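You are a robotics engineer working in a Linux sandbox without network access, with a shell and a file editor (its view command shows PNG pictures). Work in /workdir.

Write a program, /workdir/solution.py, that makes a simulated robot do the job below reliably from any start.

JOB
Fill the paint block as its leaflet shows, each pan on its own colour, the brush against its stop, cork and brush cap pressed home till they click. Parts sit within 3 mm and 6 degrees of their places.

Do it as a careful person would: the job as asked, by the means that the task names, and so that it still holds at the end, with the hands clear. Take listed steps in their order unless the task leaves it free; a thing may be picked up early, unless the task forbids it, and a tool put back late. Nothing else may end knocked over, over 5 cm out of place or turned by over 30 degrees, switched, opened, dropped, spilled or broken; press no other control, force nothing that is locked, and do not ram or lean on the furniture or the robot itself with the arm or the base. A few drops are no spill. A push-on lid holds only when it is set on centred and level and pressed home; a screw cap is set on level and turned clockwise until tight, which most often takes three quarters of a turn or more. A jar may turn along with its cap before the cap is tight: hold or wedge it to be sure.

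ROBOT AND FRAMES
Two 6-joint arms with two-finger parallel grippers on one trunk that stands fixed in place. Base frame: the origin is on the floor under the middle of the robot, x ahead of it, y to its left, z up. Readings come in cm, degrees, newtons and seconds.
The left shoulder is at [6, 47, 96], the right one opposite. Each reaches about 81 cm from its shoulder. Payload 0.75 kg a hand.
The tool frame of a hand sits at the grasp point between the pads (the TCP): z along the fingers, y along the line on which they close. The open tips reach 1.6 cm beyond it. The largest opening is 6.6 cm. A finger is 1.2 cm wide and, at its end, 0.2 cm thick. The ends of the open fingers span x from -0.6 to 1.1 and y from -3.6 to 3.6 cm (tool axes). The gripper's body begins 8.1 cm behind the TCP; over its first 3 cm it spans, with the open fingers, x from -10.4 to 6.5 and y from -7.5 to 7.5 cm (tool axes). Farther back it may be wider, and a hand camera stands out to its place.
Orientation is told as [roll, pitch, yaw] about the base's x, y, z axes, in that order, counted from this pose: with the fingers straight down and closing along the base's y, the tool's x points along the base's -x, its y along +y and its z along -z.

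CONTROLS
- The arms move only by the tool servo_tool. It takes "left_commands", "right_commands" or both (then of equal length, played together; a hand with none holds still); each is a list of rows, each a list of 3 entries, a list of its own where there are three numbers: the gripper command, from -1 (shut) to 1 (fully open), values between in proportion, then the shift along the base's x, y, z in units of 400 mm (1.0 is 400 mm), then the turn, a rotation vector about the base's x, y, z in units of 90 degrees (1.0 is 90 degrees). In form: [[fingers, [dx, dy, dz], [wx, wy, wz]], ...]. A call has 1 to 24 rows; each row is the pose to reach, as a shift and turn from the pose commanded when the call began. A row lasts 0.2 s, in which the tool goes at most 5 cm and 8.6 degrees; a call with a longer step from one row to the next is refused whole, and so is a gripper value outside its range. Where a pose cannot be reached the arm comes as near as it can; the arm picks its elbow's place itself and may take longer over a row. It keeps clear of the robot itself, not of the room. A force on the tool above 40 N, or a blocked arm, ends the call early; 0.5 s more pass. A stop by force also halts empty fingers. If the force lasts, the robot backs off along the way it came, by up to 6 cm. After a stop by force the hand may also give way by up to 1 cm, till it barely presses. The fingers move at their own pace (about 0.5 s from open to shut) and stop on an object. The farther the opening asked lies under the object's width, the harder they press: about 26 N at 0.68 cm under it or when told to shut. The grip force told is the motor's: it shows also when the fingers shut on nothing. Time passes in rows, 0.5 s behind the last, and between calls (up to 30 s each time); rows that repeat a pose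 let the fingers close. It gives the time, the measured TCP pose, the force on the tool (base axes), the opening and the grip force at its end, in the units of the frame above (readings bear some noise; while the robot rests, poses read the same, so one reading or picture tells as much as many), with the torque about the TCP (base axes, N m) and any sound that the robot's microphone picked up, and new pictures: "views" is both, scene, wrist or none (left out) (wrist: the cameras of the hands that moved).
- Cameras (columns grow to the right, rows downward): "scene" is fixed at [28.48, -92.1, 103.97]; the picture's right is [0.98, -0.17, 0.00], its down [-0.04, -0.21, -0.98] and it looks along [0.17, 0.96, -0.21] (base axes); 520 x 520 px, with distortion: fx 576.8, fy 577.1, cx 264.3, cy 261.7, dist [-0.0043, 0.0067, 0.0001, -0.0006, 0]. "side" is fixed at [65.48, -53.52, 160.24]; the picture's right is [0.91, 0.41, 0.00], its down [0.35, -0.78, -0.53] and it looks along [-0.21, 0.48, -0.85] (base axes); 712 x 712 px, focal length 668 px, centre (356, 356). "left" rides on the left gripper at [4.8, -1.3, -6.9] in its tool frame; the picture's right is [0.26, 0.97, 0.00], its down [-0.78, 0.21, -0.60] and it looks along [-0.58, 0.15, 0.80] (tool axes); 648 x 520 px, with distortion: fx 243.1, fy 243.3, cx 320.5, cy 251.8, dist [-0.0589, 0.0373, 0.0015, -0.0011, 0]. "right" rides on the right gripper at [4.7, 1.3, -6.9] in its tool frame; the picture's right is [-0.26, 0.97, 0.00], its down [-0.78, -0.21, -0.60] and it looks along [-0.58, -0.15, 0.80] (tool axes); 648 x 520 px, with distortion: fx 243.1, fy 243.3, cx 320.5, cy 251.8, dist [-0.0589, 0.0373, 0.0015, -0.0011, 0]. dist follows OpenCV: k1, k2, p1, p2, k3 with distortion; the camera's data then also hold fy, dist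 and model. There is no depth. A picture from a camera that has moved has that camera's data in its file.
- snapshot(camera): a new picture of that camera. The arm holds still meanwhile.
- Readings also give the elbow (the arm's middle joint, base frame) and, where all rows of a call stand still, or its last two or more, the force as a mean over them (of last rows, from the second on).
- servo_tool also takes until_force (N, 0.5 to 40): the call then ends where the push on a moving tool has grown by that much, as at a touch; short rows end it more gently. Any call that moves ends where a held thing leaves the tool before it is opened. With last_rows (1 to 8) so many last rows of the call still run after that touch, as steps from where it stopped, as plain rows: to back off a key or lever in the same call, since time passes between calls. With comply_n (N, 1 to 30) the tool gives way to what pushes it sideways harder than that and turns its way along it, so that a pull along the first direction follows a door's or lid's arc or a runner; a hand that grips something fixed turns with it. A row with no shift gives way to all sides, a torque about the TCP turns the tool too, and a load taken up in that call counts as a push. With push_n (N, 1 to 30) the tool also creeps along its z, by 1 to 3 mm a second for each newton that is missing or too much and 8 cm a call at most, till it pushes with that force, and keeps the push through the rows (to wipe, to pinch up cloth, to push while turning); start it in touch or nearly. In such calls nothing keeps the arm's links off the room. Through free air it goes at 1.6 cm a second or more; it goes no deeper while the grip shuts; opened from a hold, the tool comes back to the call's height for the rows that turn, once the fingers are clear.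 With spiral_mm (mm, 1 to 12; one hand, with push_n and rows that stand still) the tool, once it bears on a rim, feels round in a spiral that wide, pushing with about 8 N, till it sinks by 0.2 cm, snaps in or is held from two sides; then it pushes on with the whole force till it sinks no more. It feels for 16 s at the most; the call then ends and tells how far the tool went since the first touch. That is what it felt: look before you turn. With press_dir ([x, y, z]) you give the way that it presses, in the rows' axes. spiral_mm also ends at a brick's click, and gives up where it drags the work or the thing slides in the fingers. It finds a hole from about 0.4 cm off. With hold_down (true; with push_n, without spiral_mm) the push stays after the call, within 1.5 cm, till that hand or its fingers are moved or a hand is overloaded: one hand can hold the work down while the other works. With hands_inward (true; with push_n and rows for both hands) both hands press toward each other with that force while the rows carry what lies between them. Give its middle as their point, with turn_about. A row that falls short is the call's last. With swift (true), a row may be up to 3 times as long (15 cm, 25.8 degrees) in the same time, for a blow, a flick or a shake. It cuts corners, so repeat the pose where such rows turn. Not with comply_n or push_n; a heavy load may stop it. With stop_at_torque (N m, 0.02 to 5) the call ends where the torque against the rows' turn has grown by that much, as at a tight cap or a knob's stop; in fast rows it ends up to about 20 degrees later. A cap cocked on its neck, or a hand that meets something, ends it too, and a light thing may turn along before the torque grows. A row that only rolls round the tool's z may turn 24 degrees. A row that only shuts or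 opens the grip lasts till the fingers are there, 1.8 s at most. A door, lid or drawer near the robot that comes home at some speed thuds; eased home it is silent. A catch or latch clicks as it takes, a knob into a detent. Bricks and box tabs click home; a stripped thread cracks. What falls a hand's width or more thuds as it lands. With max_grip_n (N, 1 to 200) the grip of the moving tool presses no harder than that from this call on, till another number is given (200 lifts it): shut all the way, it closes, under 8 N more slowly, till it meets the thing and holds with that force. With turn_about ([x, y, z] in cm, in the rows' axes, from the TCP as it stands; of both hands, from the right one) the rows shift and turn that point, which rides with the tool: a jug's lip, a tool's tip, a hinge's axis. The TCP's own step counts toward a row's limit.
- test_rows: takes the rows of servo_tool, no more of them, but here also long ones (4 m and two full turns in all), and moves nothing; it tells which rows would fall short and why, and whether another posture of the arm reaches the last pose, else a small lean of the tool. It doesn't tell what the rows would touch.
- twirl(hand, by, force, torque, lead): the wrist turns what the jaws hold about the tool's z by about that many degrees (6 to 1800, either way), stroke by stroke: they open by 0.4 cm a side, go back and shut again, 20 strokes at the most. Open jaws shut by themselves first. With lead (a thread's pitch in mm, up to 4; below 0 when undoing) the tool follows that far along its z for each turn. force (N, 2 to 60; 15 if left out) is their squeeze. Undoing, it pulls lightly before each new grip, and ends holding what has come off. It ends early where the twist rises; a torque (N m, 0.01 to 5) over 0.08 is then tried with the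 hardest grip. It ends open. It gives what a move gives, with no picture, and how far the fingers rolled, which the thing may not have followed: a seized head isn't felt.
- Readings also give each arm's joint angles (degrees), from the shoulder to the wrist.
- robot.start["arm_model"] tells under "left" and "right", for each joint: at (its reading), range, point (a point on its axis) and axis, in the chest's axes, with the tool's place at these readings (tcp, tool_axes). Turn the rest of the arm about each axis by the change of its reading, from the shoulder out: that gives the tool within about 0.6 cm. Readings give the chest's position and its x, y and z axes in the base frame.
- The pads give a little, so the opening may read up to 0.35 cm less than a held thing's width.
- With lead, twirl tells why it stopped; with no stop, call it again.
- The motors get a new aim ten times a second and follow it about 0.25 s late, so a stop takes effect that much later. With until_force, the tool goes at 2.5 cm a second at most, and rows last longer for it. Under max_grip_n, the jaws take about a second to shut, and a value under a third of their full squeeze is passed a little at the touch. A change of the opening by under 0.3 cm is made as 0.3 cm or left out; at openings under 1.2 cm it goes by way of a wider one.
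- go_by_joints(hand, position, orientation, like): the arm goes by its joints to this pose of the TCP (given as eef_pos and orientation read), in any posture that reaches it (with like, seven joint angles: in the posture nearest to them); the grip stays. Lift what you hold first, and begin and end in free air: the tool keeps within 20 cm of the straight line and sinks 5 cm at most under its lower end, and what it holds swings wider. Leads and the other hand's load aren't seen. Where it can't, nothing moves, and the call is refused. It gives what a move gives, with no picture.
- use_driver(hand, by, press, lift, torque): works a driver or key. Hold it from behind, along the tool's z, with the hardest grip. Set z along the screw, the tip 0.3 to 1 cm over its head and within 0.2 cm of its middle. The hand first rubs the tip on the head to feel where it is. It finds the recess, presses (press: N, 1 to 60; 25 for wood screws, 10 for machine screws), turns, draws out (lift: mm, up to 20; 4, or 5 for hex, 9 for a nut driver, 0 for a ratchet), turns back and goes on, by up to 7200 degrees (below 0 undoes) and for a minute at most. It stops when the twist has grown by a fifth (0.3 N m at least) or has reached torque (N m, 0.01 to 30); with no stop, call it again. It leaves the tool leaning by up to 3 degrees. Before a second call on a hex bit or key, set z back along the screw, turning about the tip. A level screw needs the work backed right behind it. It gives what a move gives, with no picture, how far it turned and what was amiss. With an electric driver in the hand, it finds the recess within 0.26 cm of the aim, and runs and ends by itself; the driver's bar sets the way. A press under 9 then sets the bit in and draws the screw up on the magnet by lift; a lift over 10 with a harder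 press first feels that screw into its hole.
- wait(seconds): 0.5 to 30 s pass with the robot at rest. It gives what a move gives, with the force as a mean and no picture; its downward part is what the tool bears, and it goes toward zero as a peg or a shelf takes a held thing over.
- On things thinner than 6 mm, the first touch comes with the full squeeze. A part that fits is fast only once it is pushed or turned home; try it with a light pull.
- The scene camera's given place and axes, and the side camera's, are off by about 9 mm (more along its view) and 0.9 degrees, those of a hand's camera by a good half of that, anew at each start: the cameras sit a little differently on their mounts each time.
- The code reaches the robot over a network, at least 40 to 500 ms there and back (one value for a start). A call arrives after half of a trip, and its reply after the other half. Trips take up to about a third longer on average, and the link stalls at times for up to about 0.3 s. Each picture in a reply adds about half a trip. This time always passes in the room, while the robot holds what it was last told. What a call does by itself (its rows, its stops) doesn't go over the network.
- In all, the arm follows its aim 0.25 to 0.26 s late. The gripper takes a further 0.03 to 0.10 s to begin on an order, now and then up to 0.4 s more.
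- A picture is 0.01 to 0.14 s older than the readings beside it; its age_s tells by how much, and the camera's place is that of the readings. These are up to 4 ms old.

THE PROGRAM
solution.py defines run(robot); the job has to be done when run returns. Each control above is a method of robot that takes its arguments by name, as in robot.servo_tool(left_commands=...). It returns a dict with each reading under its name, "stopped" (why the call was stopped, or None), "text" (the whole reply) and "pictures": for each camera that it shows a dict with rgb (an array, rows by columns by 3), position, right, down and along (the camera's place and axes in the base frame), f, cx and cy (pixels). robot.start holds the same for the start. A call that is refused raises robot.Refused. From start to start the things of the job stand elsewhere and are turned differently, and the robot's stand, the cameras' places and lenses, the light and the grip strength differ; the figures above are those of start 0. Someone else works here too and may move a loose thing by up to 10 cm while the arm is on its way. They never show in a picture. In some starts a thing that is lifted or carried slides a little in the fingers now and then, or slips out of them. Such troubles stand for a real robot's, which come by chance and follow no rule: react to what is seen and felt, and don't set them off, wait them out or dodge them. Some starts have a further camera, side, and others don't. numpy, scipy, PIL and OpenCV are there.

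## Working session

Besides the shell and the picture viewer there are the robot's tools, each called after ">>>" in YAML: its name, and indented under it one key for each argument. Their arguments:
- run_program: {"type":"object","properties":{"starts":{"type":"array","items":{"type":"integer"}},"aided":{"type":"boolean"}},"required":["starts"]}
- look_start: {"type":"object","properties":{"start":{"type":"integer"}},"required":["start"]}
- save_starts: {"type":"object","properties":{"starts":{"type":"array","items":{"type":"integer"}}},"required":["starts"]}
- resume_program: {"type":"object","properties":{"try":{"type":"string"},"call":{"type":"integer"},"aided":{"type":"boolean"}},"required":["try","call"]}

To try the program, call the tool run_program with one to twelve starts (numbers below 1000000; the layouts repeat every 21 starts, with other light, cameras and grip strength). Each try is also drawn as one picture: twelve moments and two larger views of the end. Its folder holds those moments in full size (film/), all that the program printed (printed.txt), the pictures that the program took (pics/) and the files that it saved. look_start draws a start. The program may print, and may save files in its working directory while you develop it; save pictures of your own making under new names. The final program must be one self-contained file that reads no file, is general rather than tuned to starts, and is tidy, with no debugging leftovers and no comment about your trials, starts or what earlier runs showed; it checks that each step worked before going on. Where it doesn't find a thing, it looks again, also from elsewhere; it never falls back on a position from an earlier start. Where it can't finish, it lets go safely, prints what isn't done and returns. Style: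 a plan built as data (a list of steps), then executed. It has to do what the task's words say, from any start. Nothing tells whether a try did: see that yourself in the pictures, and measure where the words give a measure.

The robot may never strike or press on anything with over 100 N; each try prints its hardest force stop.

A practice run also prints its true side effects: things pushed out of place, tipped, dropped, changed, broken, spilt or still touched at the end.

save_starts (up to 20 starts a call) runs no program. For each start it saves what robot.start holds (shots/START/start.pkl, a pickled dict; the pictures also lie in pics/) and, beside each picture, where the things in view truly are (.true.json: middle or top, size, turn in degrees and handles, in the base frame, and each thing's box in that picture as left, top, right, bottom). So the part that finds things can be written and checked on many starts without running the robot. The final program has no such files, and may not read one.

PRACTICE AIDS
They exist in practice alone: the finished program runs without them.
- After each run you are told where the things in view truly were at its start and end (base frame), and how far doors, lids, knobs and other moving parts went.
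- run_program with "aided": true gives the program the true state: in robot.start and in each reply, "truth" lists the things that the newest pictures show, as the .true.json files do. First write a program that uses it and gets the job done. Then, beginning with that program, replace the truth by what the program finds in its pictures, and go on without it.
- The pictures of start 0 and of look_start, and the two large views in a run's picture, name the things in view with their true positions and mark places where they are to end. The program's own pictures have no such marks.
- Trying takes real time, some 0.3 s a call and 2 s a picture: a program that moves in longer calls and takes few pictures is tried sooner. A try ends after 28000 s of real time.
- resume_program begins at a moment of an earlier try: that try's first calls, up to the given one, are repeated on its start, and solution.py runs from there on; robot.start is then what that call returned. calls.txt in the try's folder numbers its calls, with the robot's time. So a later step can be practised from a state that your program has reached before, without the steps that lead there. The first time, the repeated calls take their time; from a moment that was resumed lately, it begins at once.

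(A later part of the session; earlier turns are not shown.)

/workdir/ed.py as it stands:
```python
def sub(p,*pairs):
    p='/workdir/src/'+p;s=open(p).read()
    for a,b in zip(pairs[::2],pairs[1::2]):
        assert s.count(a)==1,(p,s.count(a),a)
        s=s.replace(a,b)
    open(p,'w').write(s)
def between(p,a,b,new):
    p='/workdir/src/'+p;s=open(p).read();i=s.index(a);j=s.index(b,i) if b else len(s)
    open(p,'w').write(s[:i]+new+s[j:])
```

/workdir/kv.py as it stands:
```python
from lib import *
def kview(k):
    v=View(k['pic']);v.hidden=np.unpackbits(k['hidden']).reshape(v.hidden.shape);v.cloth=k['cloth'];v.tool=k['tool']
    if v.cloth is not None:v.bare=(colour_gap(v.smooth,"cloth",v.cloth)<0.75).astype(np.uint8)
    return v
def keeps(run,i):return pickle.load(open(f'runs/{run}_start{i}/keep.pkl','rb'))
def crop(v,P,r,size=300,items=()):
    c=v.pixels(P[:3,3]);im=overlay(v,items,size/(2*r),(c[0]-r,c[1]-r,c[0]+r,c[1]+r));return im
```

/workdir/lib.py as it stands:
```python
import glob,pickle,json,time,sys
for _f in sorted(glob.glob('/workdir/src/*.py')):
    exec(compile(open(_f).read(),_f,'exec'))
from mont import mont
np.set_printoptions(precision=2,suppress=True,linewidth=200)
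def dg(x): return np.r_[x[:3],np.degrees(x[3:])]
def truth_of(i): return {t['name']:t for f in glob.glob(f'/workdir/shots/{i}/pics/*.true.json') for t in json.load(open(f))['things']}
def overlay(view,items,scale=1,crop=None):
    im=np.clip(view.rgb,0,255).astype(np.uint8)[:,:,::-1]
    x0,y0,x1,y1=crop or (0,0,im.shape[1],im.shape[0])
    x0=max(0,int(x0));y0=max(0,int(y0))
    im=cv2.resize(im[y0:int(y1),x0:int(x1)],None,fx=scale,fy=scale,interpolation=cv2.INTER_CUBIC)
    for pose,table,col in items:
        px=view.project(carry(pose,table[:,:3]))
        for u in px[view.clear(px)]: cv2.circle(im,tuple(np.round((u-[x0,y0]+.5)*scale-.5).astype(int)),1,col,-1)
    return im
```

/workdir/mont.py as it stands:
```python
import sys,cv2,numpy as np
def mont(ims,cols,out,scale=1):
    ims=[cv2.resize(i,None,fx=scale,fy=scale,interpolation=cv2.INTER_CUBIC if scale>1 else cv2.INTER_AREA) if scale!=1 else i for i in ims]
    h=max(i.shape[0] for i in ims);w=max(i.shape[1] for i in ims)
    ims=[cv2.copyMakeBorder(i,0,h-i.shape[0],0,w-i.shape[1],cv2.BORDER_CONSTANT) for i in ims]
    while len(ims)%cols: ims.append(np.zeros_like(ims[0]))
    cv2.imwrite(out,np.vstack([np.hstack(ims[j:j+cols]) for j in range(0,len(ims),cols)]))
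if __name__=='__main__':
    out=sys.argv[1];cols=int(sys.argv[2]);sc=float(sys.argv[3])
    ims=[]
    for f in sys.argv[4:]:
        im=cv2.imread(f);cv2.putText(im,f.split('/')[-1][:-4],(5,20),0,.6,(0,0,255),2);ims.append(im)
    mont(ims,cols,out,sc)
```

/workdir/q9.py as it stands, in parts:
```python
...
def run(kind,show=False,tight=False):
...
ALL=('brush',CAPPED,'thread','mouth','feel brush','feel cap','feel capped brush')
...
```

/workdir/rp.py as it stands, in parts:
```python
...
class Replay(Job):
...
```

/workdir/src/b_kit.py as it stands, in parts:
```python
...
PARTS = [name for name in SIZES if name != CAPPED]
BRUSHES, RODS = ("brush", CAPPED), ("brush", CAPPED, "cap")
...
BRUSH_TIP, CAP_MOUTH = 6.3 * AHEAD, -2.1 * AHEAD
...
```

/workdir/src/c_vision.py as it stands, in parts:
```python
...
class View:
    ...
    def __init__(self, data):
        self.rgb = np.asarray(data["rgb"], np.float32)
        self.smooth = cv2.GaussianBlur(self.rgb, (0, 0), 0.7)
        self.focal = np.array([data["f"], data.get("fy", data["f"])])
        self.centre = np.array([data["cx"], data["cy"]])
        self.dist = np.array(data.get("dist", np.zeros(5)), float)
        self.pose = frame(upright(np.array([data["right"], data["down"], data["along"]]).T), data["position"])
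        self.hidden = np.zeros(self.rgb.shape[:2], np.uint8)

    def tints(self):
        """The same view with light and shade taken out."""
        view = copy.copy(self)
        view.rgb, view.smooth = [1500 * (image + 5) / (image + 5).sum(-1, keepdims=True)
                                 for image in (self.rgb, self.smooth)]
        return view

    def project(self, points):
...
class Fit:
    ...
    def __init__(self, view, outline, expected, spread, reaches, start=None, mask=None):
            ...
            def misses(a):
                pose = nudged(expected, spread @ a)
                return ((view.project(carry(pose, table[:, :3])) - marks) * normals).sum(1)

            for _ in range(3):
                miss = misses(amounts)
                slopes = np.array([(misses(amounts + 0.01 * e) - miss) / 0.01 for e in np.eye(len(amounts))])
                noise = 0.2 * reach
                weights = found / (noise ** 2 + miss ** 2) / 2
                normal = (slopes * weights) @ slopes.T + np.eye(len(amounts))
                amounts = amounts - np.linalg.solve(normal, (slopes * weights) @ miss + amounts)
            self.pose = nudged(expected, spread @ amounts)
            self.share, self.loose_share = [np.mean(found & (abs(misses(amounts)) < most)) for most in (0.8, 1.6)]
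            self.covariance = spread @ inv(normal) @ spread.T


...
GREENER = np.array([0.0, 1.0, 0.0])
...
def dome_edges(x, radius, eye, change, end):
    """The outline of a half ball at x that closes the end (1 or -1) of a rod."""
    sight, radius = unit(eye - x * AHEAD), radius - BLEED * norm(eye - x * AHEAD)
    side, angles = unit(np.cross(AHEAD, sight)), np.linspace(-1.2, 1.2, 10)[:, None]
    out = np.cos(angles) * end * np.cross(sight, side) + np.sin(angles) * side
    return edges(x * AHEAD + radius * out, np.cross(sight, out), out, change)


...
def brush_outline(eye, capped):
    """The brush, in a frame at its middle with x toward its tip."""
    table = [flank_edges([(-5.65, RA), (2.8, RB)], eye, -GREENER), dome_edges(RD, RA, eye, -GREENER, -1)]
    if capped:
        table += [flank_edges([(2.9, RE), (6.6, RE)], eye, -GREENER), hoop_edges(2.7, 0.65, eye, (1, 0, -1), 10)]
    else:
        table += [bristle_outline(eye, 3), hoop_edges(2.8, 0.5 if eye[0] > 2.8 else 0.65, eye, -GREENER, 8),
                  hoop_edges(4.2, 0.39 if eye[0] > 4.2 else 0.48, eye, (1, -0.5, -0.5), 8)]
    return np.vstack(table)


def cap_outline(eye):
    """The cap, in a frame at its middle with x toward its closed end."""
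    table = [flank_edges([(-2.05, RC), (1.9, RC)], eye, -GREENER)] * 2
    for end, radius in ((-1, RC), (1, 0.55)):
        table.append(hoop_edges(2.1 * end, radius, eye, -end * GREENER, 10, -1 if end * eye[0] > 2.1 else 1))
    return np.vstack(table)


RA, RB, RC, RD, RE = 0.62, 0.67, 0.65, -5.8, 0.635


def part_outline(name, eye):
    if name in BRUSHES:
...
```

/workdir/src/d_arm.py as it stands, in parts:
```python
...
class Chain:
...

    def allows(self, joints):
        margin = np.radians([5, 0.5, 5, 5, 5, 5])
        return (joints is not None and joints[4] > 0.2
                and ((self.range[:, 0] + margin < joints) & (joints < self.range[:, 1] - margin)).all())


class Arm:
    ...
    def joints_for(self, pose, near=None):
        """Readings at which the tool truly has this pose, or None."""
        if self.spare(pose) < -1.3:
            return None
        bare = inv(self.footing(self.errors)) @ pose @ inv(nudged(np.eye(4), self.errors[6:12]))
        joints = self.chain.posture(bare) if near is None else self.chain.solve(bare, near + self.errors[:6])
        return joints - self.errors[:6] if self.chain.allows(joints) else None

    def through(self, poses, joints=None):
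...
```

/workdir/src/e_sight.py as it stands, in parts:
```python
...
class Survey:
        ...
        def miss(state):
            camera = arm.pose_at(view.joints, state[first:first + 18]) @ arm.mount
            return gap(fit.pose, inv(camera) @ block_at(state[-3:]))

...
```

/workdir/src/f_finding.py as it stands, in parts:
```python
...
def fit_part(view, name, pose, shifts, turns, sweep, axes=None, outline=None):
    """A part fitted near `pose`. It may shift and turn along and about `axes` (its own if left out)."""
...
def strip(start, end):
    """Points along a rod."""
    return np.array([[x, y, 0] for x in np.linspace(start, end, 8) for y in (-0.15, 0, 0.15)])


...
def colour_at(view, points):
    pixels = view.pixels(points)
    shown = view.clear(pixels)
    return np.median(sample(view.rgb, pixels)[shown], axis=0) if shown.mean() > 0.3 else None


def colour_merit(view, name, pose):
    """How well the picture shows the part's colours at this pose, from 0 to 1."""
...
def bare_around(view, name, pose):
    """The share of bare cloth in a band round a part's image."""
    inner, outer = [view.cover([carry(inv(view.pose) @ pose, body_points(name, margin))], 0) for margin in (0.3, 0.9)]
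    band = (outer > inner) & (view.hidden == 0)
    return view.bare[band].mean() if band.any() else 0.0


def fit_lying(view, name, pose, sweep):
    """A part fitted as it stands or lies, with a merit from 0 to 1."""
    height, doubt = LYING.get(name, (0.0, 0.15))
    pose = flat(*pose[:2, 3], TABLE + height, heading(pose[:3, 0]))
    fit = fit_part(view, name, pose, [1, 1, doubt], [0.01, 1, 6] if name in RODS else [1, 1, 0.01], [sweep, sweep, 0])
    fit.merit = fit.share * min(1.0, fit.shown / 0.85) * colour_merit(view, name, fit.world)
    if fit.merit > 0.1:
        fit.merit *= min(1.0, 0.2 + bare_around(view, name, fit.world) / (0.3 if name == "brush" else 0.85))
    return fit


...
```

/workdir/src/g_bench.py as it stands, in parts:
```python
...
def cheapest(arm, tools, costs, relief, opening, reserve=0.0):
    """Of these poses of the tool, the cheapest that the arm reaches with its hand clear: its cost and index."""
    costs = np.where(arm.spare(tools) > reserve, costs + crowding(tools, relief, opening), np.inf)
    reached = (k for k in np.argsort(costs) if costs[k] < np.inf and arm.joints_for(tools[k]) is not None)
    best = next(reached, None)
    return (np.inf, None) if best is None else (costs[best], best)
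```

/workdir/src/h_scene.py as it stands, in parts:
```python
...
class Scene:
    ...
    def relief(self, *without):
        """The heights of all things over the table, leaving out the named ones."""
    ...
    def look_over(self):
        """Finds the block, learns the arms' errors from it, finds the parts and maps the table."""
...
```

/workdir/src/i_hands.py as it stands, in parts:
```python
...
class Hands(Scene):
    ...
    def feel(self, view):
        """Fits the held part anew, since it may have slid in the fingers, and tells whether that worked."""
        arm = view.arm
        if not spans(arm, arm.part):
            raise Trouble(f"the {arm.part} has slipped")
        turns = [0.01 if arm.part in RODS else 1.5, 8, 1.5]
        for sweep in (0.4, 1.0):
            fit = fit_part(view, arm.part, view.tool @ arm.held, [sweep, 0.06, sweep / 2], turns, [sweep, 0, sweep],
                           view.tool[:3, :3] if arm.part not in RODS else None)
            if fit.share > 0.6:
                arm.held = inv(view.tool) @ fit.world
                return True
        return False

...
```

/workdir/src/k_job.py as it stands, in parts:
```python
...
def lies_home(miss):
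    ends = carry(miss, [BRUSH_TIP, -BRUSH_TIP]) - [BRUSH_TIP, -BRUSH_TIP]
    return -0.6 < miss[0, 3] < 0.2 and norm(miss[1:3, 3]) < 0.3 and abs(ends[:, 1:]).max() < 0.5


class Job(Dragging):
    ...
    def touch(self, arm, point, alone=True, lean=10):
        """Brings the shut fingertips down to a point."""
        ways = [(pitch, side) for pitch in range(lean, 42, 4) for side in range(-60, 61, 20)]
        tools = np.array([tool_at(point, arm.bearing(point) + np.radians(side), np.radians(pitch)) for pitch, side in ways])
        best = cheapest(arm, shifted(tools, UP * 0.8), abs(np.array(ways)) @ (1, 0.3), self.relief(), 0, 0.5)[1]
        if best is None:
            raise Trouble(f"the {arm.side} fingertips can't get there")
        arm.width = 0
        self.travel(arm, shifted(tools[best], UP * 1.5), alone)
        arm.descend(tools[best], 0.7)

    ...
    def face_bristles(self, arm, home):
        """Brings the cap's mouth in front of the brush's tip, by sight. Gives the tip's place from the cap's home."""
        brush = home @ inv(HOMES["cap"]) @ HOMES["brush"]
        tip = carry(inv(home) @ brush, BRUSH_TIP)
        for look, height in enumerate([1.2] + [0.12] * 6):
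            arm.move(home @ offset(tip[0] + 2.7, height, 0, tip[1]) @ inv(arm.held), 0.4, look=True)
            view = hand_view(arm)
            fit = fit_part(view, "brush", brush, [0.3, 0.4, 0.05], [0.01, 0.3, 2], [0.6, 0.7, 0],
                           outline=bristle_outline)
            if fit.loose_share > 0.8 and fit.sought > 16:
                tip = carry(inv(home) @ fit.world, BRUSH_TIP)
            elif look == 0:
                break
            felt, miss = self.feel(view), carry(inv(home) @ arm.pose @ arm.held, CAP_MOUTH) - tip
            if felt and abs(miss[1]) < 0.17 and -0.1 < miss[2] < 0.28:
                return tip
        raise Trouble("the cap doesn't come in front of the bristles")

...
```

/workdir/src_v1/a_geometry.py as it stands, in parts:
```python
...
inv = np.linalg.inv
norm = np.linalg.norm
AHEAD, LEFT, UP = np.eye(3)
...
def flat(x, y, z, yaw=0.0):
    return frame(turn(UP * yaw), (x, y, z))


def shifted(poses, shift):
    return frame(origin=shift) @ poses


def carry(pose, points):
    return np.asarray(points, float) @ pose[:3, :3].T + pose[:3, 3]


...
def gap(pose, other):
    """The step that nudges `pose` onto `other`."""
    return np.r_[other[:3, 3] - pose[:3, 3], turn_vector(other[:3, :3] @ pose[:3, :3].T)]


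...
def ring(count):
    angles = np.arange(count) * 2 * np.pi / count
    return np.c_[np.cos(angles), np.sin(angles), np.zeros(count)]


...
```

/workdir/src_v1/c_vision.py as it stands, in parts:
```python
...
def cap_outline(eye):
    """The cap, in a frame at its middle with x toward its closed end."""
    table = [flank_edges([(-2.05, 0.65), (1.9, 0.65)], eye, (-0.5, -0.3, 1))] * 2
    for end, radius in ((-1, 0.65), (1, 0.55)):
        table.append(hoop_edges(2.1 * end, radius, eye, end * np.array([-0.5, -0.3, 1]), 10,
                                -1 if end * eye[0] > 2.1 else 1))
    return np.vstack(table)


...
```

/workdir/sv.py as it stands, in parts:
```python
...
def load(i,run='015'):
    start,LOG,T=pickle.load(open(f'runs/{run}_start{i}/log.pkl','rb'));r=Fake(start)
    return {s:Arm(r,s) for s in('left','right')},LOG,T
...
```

```bash
cd /workdir && python - <<'E'
from ed import *
sub('c_vision.py',
'''        self.hidden = np.zeros(self.rgb.shape[:2], np.uint8)
''','''        self.hidden = np.zeros(self.rgb.shape[:2], np.uint8)
        self.keenness = 0.8                             # how many pixels an edge may lie off its true place
''',
'''                                 for image in (self.rgb, self.smooth)]
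''','''                                 for image in (self.rgb, self.smooth)]
        view.keenness = 1.3
''',
'''            self.share, self.loose_share = [np.mean(found & (abs(misses(amounts)) < most)) for most in (0.8, 1.6)]
''','''            self.share, self.loose_share = [np.mean(found & (abs(misses(amounts)) < k * view.keenness)) for k in (1, 2)]
''',
'[(-5.65, RA), (2.8, RB)], eye, -GREENER), dome_edges(RD, RA, eye','[(-5.65, 0.62), (2.8, 0.67)], eye, -GREENER), dome_edges(-5.8, 0.62, eye',
'[(2.9, RE), (6.6, RE)]','[(2.9, 0.64), (6.6, 0.64)]',
'[(-2.05, RC), (1.9, RC)]','[(-2.05, 0.65), (1.9, 0.65)]','((-1, RC), (1, 0.55))','((-1, 0.62), (1, 0.55))',
'''RA, RB, RC, RD, RE = 0.62, 0.67, 0.65, -5.8, 0.635


''','')
sub('i_hands.py',
'''        turns = [0.01 if arm.part in RODS else 1.5, 8, 1.5]
        for sweep in (0.4, 1.0):
            fit = fit_part(view, arm.part, view.tool @ arm.held, [sweep, 0.06, sweep / 2], turns, [sweep, 0, sweep],
                           view.tool[:3, :3] if arm.part not in RODS else None)
            if fit.share > 0.6:
''','''        turns, axes, least = ([0.01, 2, 1.5], None, 0.5) if arm.part in RODS else ([1.5, 8, 1.5], view.tool[:3, :3], 0.6)
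        for sweep in (0.4, 1.0):
            fit = fit_part(view, arm.part, view.tool @ arm.held, [sweep, 0.06, sweep / 2.5], turns, [sweep, 0, sweep], axes)
            if fit.share > least:
''')
sub('k_job.py',
'''    return -0.6 < miss[0, 3] < 0.2 and norm(miss[1:3, 3]) < 0.3 and abs(ends[:, 1:]).max() < 0.5
''','''    return -0.6 < miss[0, 3] < 0.2 and abs(miss[1, 3]) < 0.3 and abs(ends[:, 1]).max() < 0.5 and ends[:, 2].max() < 0.52
''',
'''        ways = [(pitch, side) for pitch in range(lean, 42, 4) for side in range(-60, 61, 20)]
''','''        ways = [(pitch, side) for pitch in range(lean - 6, 42, 3) for side in range(-60, 61, 20)]
''',
'''        best = cheapest(arm, shifted(tools, UP * 0.8), abs(np.array(ways)) @ (1, 0.3), self.relief(), 0, 0.5)[1]
''','''        best = cheapest(arm, tools, abs(np.array(ways) - (lean, 0)) @ (1, 0.3), self.relief() - 0.8, 0, 0.5)[1]
''',
'if fit.loose_share > 0.8 and fit.sought > 16:','if fit.share > 0.7 and fit.sought > 16:')
sub('d_arm.py',
'''    def allows(self, joints):
        margin = np.radians([5, 0.5, 5, 5, 5, 5])
        return (joints is not None and joints[4] > 0.2
''','''    def allows(self, joints, bend):
        """Whether the joints are within their ranges, with the wrist bent by at least so much."""
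        margin = np.radians([5, 0.5, 5, 5, 5, 5])
        return (joints is not None and joints[4] > bend
''',
'''        return joints - self.errors[:6] if self.chain.allows(joints) else None
''','''        return joints - self.errors[:6] if self.chain.allows(joints, 0.25 if near is None else 0.12) else None
''')
E
cat > q11.py <<'E'
from kv import *
for run in('018','019'):
  for i in (1,2,3,4,5,6,24,26):
    o=[]
    for k in keeps(run,i):
        if k['tag']=='face_bristles':
            v=kview(k);f=fit_part(v,'brush',k['pose'],[.3,.4,.05],[.01,.3,2],[.6,.7,0],outline=bristle_outline)
            o.append(f"{f.share:.2f}/{f.sought} {(carry(inv(k['pose'])@f.world,BRUSH_TIP)-BRUSH_TIP)[:2]}")
    print(run,i,' | '.join(o[:7]))
E
python q11.py; python - <<'E'
import os;os.chdir('/workdir')
from q9 import *
for kind in ALL:run(kind,tight=True)
E
cat sv.py
```

```text
018 1 0.95/44 [0.16 0.09] | 0.98/44 [-0.07  0.01] | 0.98/44 [-0.03 -0.08] | 0.95/43 [-0.05 -0.02]
018 2 1.00/43 [-0.01  0.13] | 1.00/44 [-0.05  0.02] | 0.93/44 [-0.06 -0.02] | 1.00/44 [-0.1   0.03]
018 3 1.00/44 [-0.02  0.06] | 1.00/44 [-0.07  0.06] | 0.98/44 [-0.08  0.06] | 1.00/44 [-0.09  0.1 ]
018 4 0.95/44 [0.09 0.2 ] | 1.00/44 [-0.05  0.13] | 1.00/44 [-0.03  0.03] | 1.00/44 [-0.07 -0.01]
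018 5 1.00/24 [-0.08  0.15] | 1.00/32 [-0.07  0.12] | 1.00/22 [-0.07  0.  ] | 1.00/22 [-0.1   0.15]
018 6 1.00/44 [-0.02  0.19] | 1.00/42 [0.03 0.17] | 1.00/43 [-0.06 -0.04] | 1.00/44 [-0.03  0.07]
018 24 1.00/36 [-0.09  0.03] | 1.00/40 [-0.14  0.12] | 1.00/40 [-0.14  0.07] | 0.98/43 [-0.07 -0.05]
018 26 1.00/44 [0.04 0.04] | 1.00/44 [0.08 0.27] | 1.00/44 [-0.08  0.02]
019 1 0.41/44 [0.29 0.18] | 0.19/37 [-0.37  0.43]
019 2 0.30/44 [ 0.01 -0.74] | 0.29/28 [-0.52 -0.41]
019 3 0.30/40 [-0.55  0.59] | 0.22/37 [-0.49  0.4 ]
019 4 0.27/44 [-0.45 -0.52] | 0.34/44 [-0.26 -0.31]
019 5 0.31/16 [-0.62  0.5 ] | 0.21/29 [ 0.04 -0.42] | 0.30/27 [-0.25 -0.31] | 0.24/37 [ 0.31 -0.37] | 0.50/14 [-0.59 -0.37] | 0.00/0 [-0.6 -0.4]
019 6 1.00/44 [-0.02 -0.16] | 1.00/43 [-0.05 -0.16]
019 24 0.43/44 [0.38 0.42] | 0.92/37 [-0.16  0.27]
019 26 0.95/44 [-0.06 -0.02] | 0.86/44 [-0.1  -0.01]
brush              44 med [-0.09  0.02  0.14  0.03  0.37  0.    0.14  0.89  0.98] sd [0.09 0.09 0.06 0.94 0.53 0.09 0.08 0.09 0.08] min [0.71 0.72]
capped brush       11 med [ 0.    0.01  0.03  1.53 -0.12  0.01  0.11  0.89  0.98] sd [0.29 0.04 0.1  0.69 0.36 0.03 0.08 0.09 0.08] min [0.71 0.76]
thread             10 med [-0.07  0.   -0.07 -0.32 -0.29  0.01 -0.07  0.89  0.96] sd [0.09 0.02 0.09 1.01 0.73 0.04 0.08 0.06 0.02] min [0.75 0.94]
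mouth              42 med [-0.02  0.01 -0.08  0.32 -0.23  0.01 -0.06  0.94  1.  ] sd [0.28 0.05 0.19 2.23 0.88 0.06 0.25 0.09 0.08] min [0.6  0.66]
feel brush         43 med [ 0.01 -0.01  0.04  0.56  0.14 -0.02  0.06  0.75  0.85] sd [0.05 0.02 0.07 0.52 0.35 0.02 0.07 0.08 0.08] min [0.59 0.62]
feel cap           134 med [ 0.02  0.   -0.07  0.44 -0.12  0.01 -0.07  0.91  0.96] sd [0.07 0.02 0.06 1.19 0.72 0.04 0.08 0.12 0.1 ] min [0.54 0.61]
feel capped brush  7 med [ 0.32  0.04  0.05 -1.36 -0.15  0.03  0.06  0.61  0.66] sd [0.26 0.02 0.09 1.88 0.36 0.02 0.11 0.07 0.07] min [0.46 0.57]
from lib import *
class Fake:
    def __init__(s,start):s.start=start
def load(i,run='015'):
    start,LOG,T=pickle.load(open(f'runs/{run}_start{i}/log.pkl','rb'));r=Fake(start)
    return {s:Arm(r,s) for s in('left','right')},LOG,T
STARTS=[11,14,18,7,8,10,13,26,22,24,36]
if __name__=='__main__':
    A,LOG,T=load(7)
    mont([r['pictures'][s]['rgb'][:,:,::-1].copy() for t,s,r in LOG if t=='survey'],4,'my/g1.png',.6)
def calibrated(i):
    A,LOG,T=load(i);views=[]
    for t,s,r in LOG:
        a=A[s];a.note(r)
        if a.mount is a.drawn_mount:a.mount,_=find_mount(a,View(r['pictures'][s]))
        v=hand_view(a);v.arm=a;v.tag=t;views.append(v)
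    v,f=search_block([v for v in views if v.tag=='survey']);S=Survey(list(A.values()),place_of(v.pose@f.pose))
    for v in views:
        v.pose=v.arm.pose_at(v.joints)@v.arm.mount
        f=fit_block(v,S.block,slack=2.)
        if f.share<.85:
            p=spot_block(v);p[2]=S.place[2]
            if norm(p-S.place)<8:f=fit_block(v,block_at(p),slack=2.)
        if f.share>.85 and f.count>150:S.update(v.arm,v,f)
    for v in views:v.pose=v.arm.pose_at(v.joints)@v.arm.mount
    return A,S,views,T
NAMES={**{c:c+' paint pan' for c in PAINT},'dish':'white mixing dish','pot':'teal water pot','cork':'cork stopper','brush':'pocket brush','cap':'brass brush cap'}
def cached(i):
    import os
    f=f'my/cal{i}.pkl'
    if not os.path.exists(f):
        A,S,views,T=calibrated(i)
        pickle.dump((S.place,[(dict(rgb=v.rgb.astype(np.uint8),f=v.focal[0],fy=v.focal[1],cx=v.centre[0],cy=v.centre[1],dist=v.dist,right=v.pose[:3,0],down=v.pose[:3,1],along=v.pose[:3,2],position=v.pose[:3,3]),v.hidden,v.tag) for v in views],T),open(f,'wb'))
    place,vs,T=pickle.load(open(f,'rb'));views=[]
    for d,h,t in vs:v=View(d);v.hidden=h;v.tag=t;views.append(v)
    return place,views,T
```

```bash
cd /workdir && nproc && cat > q12.py <<'E'
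from rp import *
import lib,multiprocessing as mp
cv2.setNumThreads(1)
def one(a):
    run,i=a
    j=Replay(run,i);M=[]
    fl=lib.fit_lying
    def spy(v,n,p,s):
        f=fl(v,n,p,s);M.append((n,f.merit,f.share,f.world));return f
    lib.fit_lying=spy
    try:j.look_over()
    except Exception as e:return f'{run} {i} ERR {e!r}'
    finally:lib.fit_lying=fl
    old=pickle.load(open(f'runs/{run}_start{i}/state.pkl','rb'))[1];s=f'{run} {i} lost {list(j.lost)}'
    for n in PARTS:
        if n in RODS and n in j.loose and n in old:
            P=j.loose[n];d=dg(gap(old[n],P))
            near=sorted([m for k,m,sh,w in M if k==n and norm(w[:2,3]-P[:2,3])<1.5 and (n=='cap' or w[:3,0]@P[:3,0]>0)],reverse=True)[:4]
            far=sorted([m for k,m,sh,w in M if k==n and not(norm(w[:2,3]-P[:2,3])<1.5 and (n=='cap' or w[:3,0]@P[:3,0]>0))],reverse=True)[:2]
            s+=f' | {n} d{d[[0,1,2,5]]} z{P[2,3]:.2f} near{np.array(near)} far{np.array(far)}'
        elif n in j.loose and n in old and norm(old[n][:2,3]-j.loose[n][:2,3])>.7:s+=f' DIFF {n}'
    return s
if __name__=='__main__':
    A=[('017',i) for i in(22,23,24,25,26,27,28,30,32,33)]+[('019',i) for i in(1,2,3,4,5,6)]
    with mp.Pool(4) as p:
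        for r in p.imap(one,A):print(r,flush=True)
E
OMP_NUM_THREADS=1 OPENBLAS_NUM_THREADS=1 timeout 560 python q12.py
```

```text
2
017 22 lost [] | brush d[-0.03  0.03  0.02 -0.  ] z75.17 near[0.91 0.89 0.13 0.12] far[0.16 0.12] | cap d[-0.13 -0.04 -0.    0.79] z74.64 near[0.87 0.84 0.83 0.82] far[0.46 0.44]
017 23 lost [] | brush d[-0.04 -0.3   0.27  0.01] z75.45 near[0.89 0.88 0.8  0.8 ] far[0.15 0.1 ] | cap d[-0.1   0.02  0.01  0.14] z74.65 near[0.98 0.98 0.82 0.81] far[0.54 0.47]
017 24 lost [] | brush d[ 0.05 -0.11 -0.19  0.14] z75.10 near[0.87 0.85 0.72 0.12] far[0.08 0.08] | cap d[-0.09 -0.14 -0.01  0.05] z74.63 near[0.77 0.74 0.48 0.34] far[0.47 0.45]
017 25 ERR Trouble('the block has moved')
017 26 lost [] | brush d[-0.12 -0.06  0.1  -0.54] z75.39 near[0.93 0.91 0.7  0.7 ] far[0.09 0.08] | cap d[-0.01 -0.04  0.01 -1.37] z74.65 near[0.71 0.7  0.65 0.64] far[0.52 0.49]
017 27 lost [] | brush d[ 0.06  0.11 -0.22  0.58] z75.36 near[0.81 0.79 0.68 0.67] far[0.15 0.08] | cap d[-0.04 -0.18 -0.   -1.42] z74.64 near[0.68 0.62 0.62 0.6 ] far[0.4  0.38]
017 28 lost [] | brush d[ 0.06 -0.23 -0.36  0.47] z75.14 near[0.84 0.84 0.61 0.6 ] far[0.1 0.1] | cap d[-0.11 -0.07  0.02  0.05] z74.66 near[0.82 0.81 0.74 0.72] far[0.43 0.41]
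017 30 lost [] | brush d[-0.09 -0.06  0.1   0.24] z75.50 near[0.95 0.95 0.87 0.83] far[0.1 0.1] | cap d[-0.11 -0.02  0.01 -0.45] z74.64 near[0.94 0.94 0.92 0.92] far[0.51 0.47]
017 32 lost [] | brush d[-0.   -0.   -0.02  0.11] z75.32 near[0.93 0.92 0.52 0.51] far[0.13 0.11] | cap d[-0.02 -0.11  0.02  0.3 ] z74.65 near[0.79 0.79 0.75 0.68] far[0.43 0.43]
017 33 lost [] | brush d[-0.    0.02  0.06 -0.06] z75.05 near[0.92 0.89 0.78 0.77] far[0.09 0.08] | cap d[ 0.04 -0.06  0.02 -1.44] z74.64 near[0.72 0.67 0.61 0.6 ] far[0.41 0.41]
019 1 lost [] | brush d[-0.01 -0.01  0.01 -0.19] z75.06 near[0.87 0.86 0.34 0.12] far[0.26 0.13] | cap d[-0.13  0.04 -0.    3.09] z74.64 near[0.9  0.9  0.85 0.84] far[0.47 0.44]
019 2 lost [] | brush d[-0.57 -0.51  0.84 -0.35] z75.35 near[0.75 0.74 0.7  0.7 ] far[0.16 0.15] | cap d[-0.06  0.03  0.01  0.28] z74.65 near[0.75 0.75 0.7  0.69] far[0.43 0.41]
019 3 lost [] | brush d[ 0.06 -0.11 -0.14  0.25] z75.12 near[0.82 0.81 0.75 0.17] far[0.1  0.09] | cap d[-0.11  0.14  0.    2.22] z74.65 near[0.85 0.84 0.84 0.81] far[0.48 0.48]
019 4 lost [] DIFF red
019 5 lost [] DIFF red DIFF brown DIFF pot
019 6 lost [] | brush d[ 0.05 -0.19 -0.25  0.04] z75.17 near[0.78 0.76 0.74 0.73] far[0.24 0.14] | cap d[ 0.03 -0.11  0.   -3.05] z74.64 near[0.67 0.67 0.63 0.58] far[0.49 0.37]
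```

```bash
cd /workdir && cat > q13.py <<'E'
from rp import *
import lib
from kv import crop
ims=[]
for run,i in(('017',23),('017',26),('017',27),('019',6)):
    j=Replay(run,i);M=[]
    fl=lib.fit_lying
    def spy(v,n,p,s):
        f=fl(v,n,p,s);M.append((n,f,v));return f
    lib.fit_lying=spy;lib.PARTS=['cap'];j.look_over();lib.fit_lying=fl
    P=pickle.load(open(f'runs/{run}_start{i}/state.pkl','rb'))[1]['cap']
    for near in(True,False):
      for n,f,v in sorted([m for m in M if (norm(m[1].world[:2,3]-P[:2,3])<1.5)==near],key=lambda m:-m[1].merit)[:3]:
        im=crop(v,f.world,45,300,[(f.pose,cap_outline(inv(f.pose)[:3,3]),(0,0,255))])[:300,:300].copy()
        cv2.putText(im,f'{f.merit:.2f} s{f.share:.2f} c{colour_merit(v,n,f.world):.2f} b{bare_around(v,n,f.world):.2f}',(3,15),0,.55,(255,255,255),2);ims.append(im)
mont(ims,6,'a.png')
E
python q13.py
```

```text
(no output)
```

View /workdir/a.png

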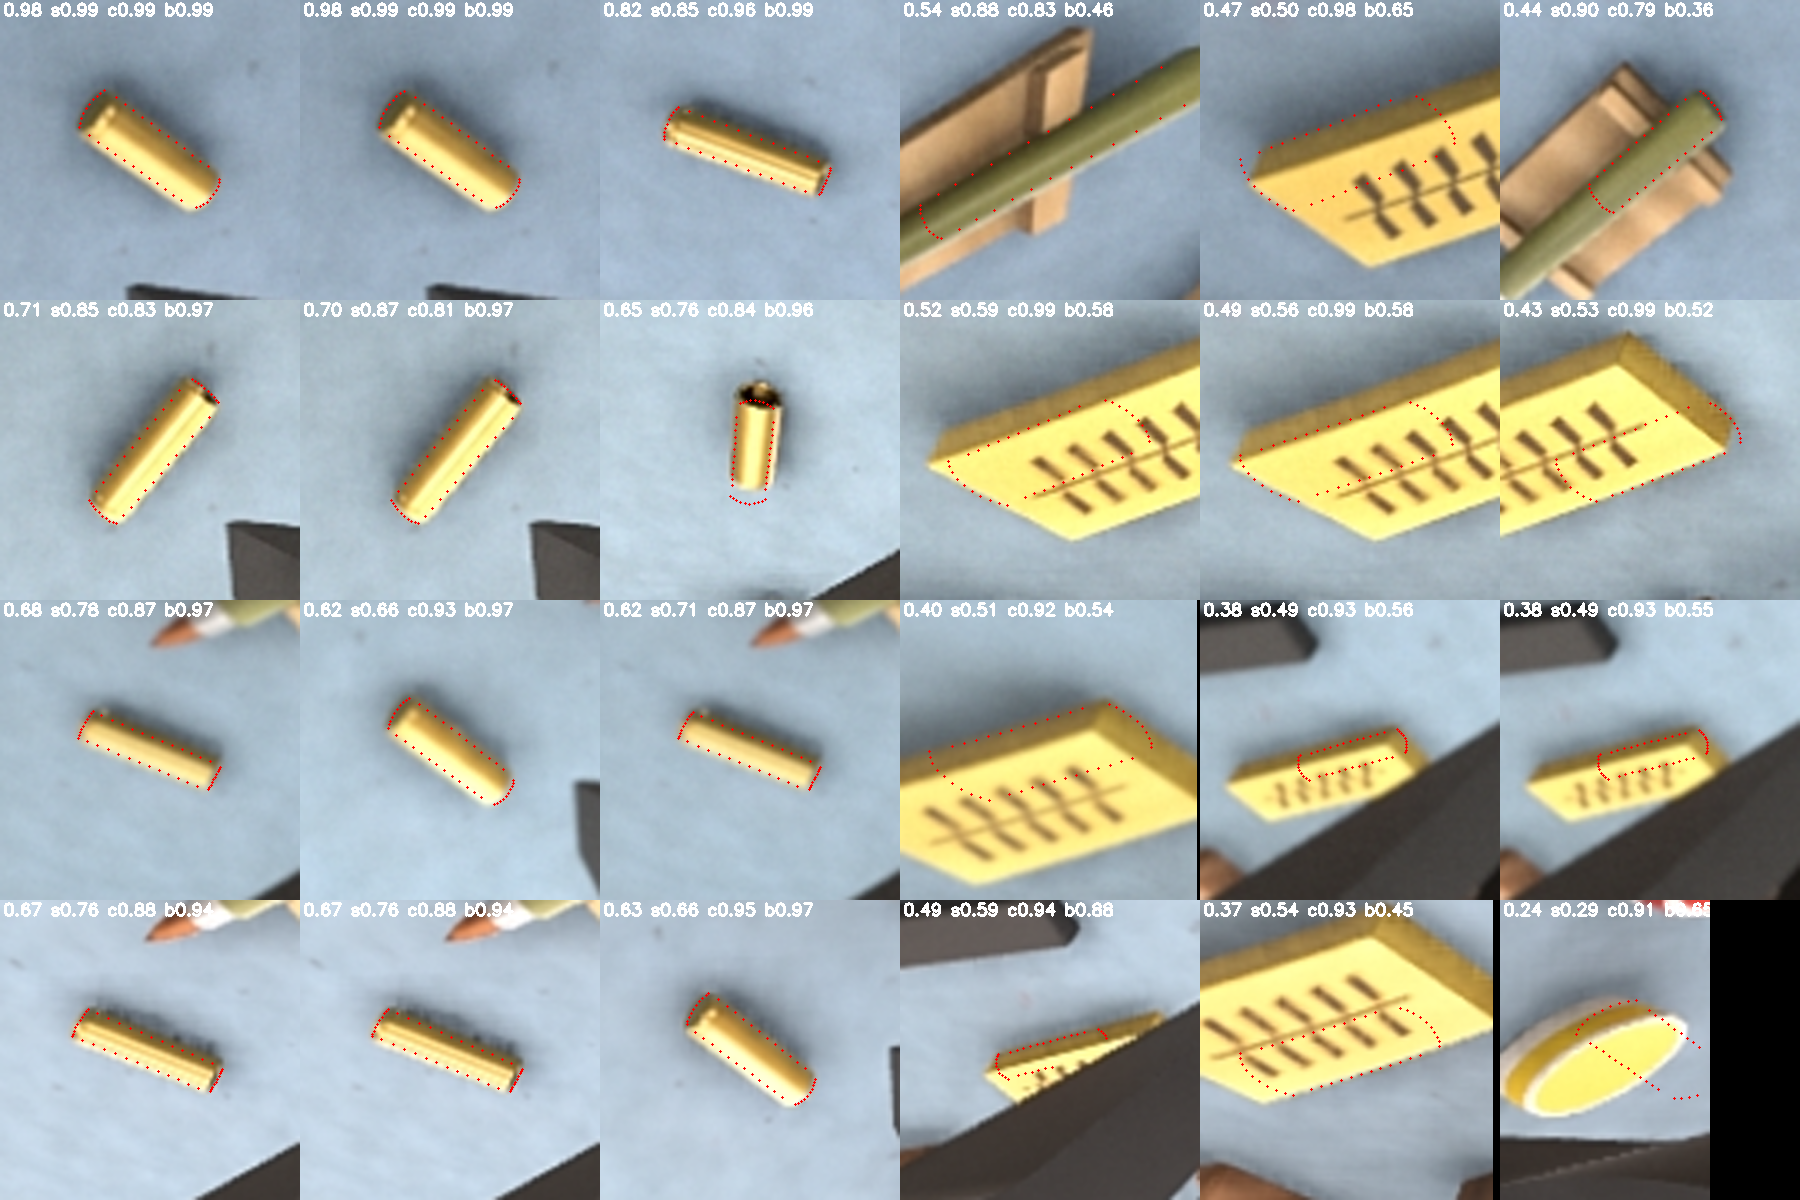

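```bash
cd /workdir && python - <<'E'
from ed import *
sub('f_finding.py',
'''        fit.merit *= min(1.0, 0.2 + bare_around(view, name, fit.world) / (0.3 if name == "brush" else 0.85))
''','''        too_little, enough = {"brush": (-0.06, 0.24), "cap": (0.3, 0.9)}.get(name, (-0.17, 0.68))
        fit.merit *= np.interp(bare_around(view, name, fit.world), (too_little, enough), (0, 1))
''')
E
cat > q14.py <<'E'
from kv import *
ims=[]
for d in sorted(glob.glob('runs/01[789]_start*')):
    run,i=d[5:8],int(d.split('start')[1]);o=[]
    for k in keeps(run,i):
        if k['tag']=='mouth':
            v=kview(k);P=k['pose'];f=fit_lying(v,'cap',P@flat(.3,.2,0,.03),1.2);Q=f.world
            face=colour_at(v,carry(Q,0.25*ring(8)[:,[2,0,1]]+CAP_MOUTH));side=colour_at(v,carry(Q,strip(-1.5,1.5)))
            r=face.sum()/side.sum()
            o.append(f"{k['result']:d} {r:.2f} m{f.merit:.2f} {(inv(P)@Q)[:2,3]}")
            if abs((inv(P)@Q)[0,3])>.15 or (r<.17)!=k['result']:ims.append(crop(v,Q,70,300,[(f.pose,cap_outline(inv(f.pose)[:3,3]),(0,0,255))])[:300,:300])
    print(run,i,' | '.join(o))
if ims:mont(ims[:18],6,'a.png')
print(len(ims))
E
python q14.py
```

```text
017 22 1 0.02 m0.87 [-0.11  0.03]
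017 23 0 0.39 m0.81 [-0.04  0.04]
017 24 1 0.99 m0.08 [1.53 0.04] | 0 0.65 m0.10 [0.   0.07] | 0 1.40 m0.28 [-0.01 -0.08]
017 25 
017 26 0 0.41 m0.69 [-0.08  0.07]
017 27 0 0.40 m0.56 [0.03 0.02]
017 28 1 0.03 m0.61 [0.08 0.05]
017 30 0 0.56 m0.82 [-0.12  0.02] | 0 0.40 m0.76 [-0.1   0.01] | 1 0.02 m0.94 [-0.1  -0.01] | 1 0.03 m0.86 [-0.07  0.02]
017 32 0 0.46 m0.89 [-0.15  0.02]
017 33 0 0.60 m0.84 [-0.05  0.04]
018 1 1 0.04 m0.77 [-0.09  0.03] | 1 1.04 m0.46 [ 0.88 -0.02] | 1 1.00 m0.55 [ 0.79 -0.05] | 1 1.02 m0.59 [0.77 0.01]
018 2 0 0.38 m0.66 [-0. -0.] | 0 0.49 m0.92 [ 0.02 -0.03] | 1 0.05 m0.60 [-0.05  0.02] | 1 0.03 m0.64 [-0.19  0.06]
018 24 1 0.99 m0.07 [1.56 0.03] | 1 0.93 m0.25 [ 0.75 -0.06] | 1 1.00 m0.21 [ 0.92 -0.07] | 1 1.00 m0.20 [ 0.94 -0.06]
018 26 0 0.43 m0.76 [-0.1  -0.01] | 1 0.79 m0.71 [0.87 0.03] | 1 0.80 m0.58 [ 0.93 -0.02]
018 3 1 0.02 m0.54 [ 0.08 -0.02] | 1 0.02 m0.68 [-0.08 -0.01] | 1 0.03 m0.67 [-0.05  0.03] | 1 0.03 m0.64 [-0.03  0.03]
018 4 1 0.15 m0.69 [-0.12  0.05] | 1 0.04 m0.89 [-0.07  0.04] | 1 0.03 m0.90 [-0.28  0.04] | 1 0.03 m0.90 [-0.26  0.03]
018 5 0 0.39 m0.68 [-0.07  0.05] | 1 0.03 m0.97 [-0.04  0.02] | 1 0.02 m0.98 [-0.02  0.02] | 1 0.02 m0.95 [-0.02  0.02]
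018 6 0 0.42 m0.51 [-0.01  0.03] | 1 0.97 m0.44 [0.63 0.04] | 1 0.05 m0.62 [-0.21  0.04] | 1 0.06 m0.64 [-0.21  0.03]
019 1 1 0.02 m0.68 [-0.13  0.02]
019 2 0 0.38 m0.62 [ 0.03 -0.  ]
019 24 1 0.96 m0.08 [1.36 0.09]
019 26 0 0.41 m0.71 [-0.12  0.04]
019 3 1 0.02 m0.51 [ 0.07 -0.03]
019 4 1 0.12 m0.76 [-0.16  0.03]
019 5 0 0.37 m0.56 [-0.1   0.05] | 1 0.03 m0.97 [-0.02  0.01] | 1 0.03 m0.92 [-0.19  0.03] | 1 0.02 m0.98 [ 0.02 -0.02]
019 6 0 0.42 m0.50 [0.03 0.01]
19
```

```bash
cd /workdir && sed -n '/^def flank_edges/,$p' src_v1/c_vision.py
```

```text
def flank_edges(profile, eye, change):
    """The two sides of a body turned about x from a profile of (x, radius) points."""
    towards, table = unit(eye * (0, 1, 1)), []
    for (x0, r0), (x1, r1) in zip(profile[:-1], profile[1:]):
        slope = (r1 - r0) / (x1 - x0)
        cosine = (r0 + slope * (eye[0] - x0)) / norm(eye[1:])
        for side in (-1, 1) if abs(cosine) < 1 else ():
            out = cosine * towards + side * np.sqrt(1 - cosine ** 2) * np.cross(AHEAD, towards)
            table.append(line_edges(x0 * AHEAD + r0 * out, x1 * AHEAD + r1 * out, out - slope * AHEAD,
                                    change, int(np.ceil(3 * np.hypot(x1 - x0, r1 - r0)))))
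    return np.vstack(table + [np.zeros((0, 12))])


def hoop_edges(x, radius, eye, change, count, side=1):
    """The half of a hoop about x that is turned to the eye (side 1) or away from it (side -1)."""
    towards, angles = side * unit(eye * (0, 1, 1)), np.linspace(-1, 1, count)[:, None]
    out = np.cos(angles) * towards + np.sin(angles) * np.cross(AHEAD, towards)
    return edges(x * AHEAD + radius * out, np.cross(AHEAD, out), AHEAD, change)


def dome_edges(x, radius, eye, change, end):
    """The outline of a half ball at x that closes the end (1 or -1) of a rod."""
    sight = unit(eye - x * AHEAD)
    side, angles = unit(np.cross(AHEAD, sight)), np.linspace(-1.2, 1.2, 10)[:, None]
    out = np.cos(angles) * end * np.cross(sight, side) + np.sin(angles) * side
    return edges(x * AHEAD + radius * out, np.cross(sight, out), out, change)


def brush_outline(eye, capped=False):
    """The brush, in a frame at its middle with x toward its tip."""
    table = [flank_edges([(-5.65, 0.64), (2.8, 0.64)], eye, ANY), dome_edges(-5.65, 0.64, eye, ANY, -1)]
    if not capped:
        table += [flank_edges([(4.25, 0.37), (4.9, 0.38), (5.5, 0.29), (6.15, 0.1)], eye, (0, 0.7, 1)),
                  hoop_edges(2.8, 0.5 if eye[0] > 2.8 else 0.65, eye, (0.5, 0.5, 1), 8),
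                  hoop_edges(4.2, 0.39 if eye[0] > 4.2 else 0.48, eye, (-0.3, -1, -1), 8)]
    return np.vstack(table)


def cap_outline(eye):
    """The cap, in a frame at its middle with x toward its closed end."""
    table = [flank_edges([(-2.05, 0.65), (1.9, 0.65)], eye, (-0.5, -0.3, 1))] * 2
    for end, radius in ((-1, 0.65), (1, 0.55)):
        table.append(hoop_edges(2.1 * end, radius, eye, end * np.array([-0.5, -0.3, 1]), 10,
                                -1 if end * eye[0] > 2.1 else 1))
    return np.vstack(table)


def part_outline(name, eye):
    if name in RODS:
        return brush_outline(eye) if name == "brush" else cap_outline(eye)
    return round_outline(name, eye)
```

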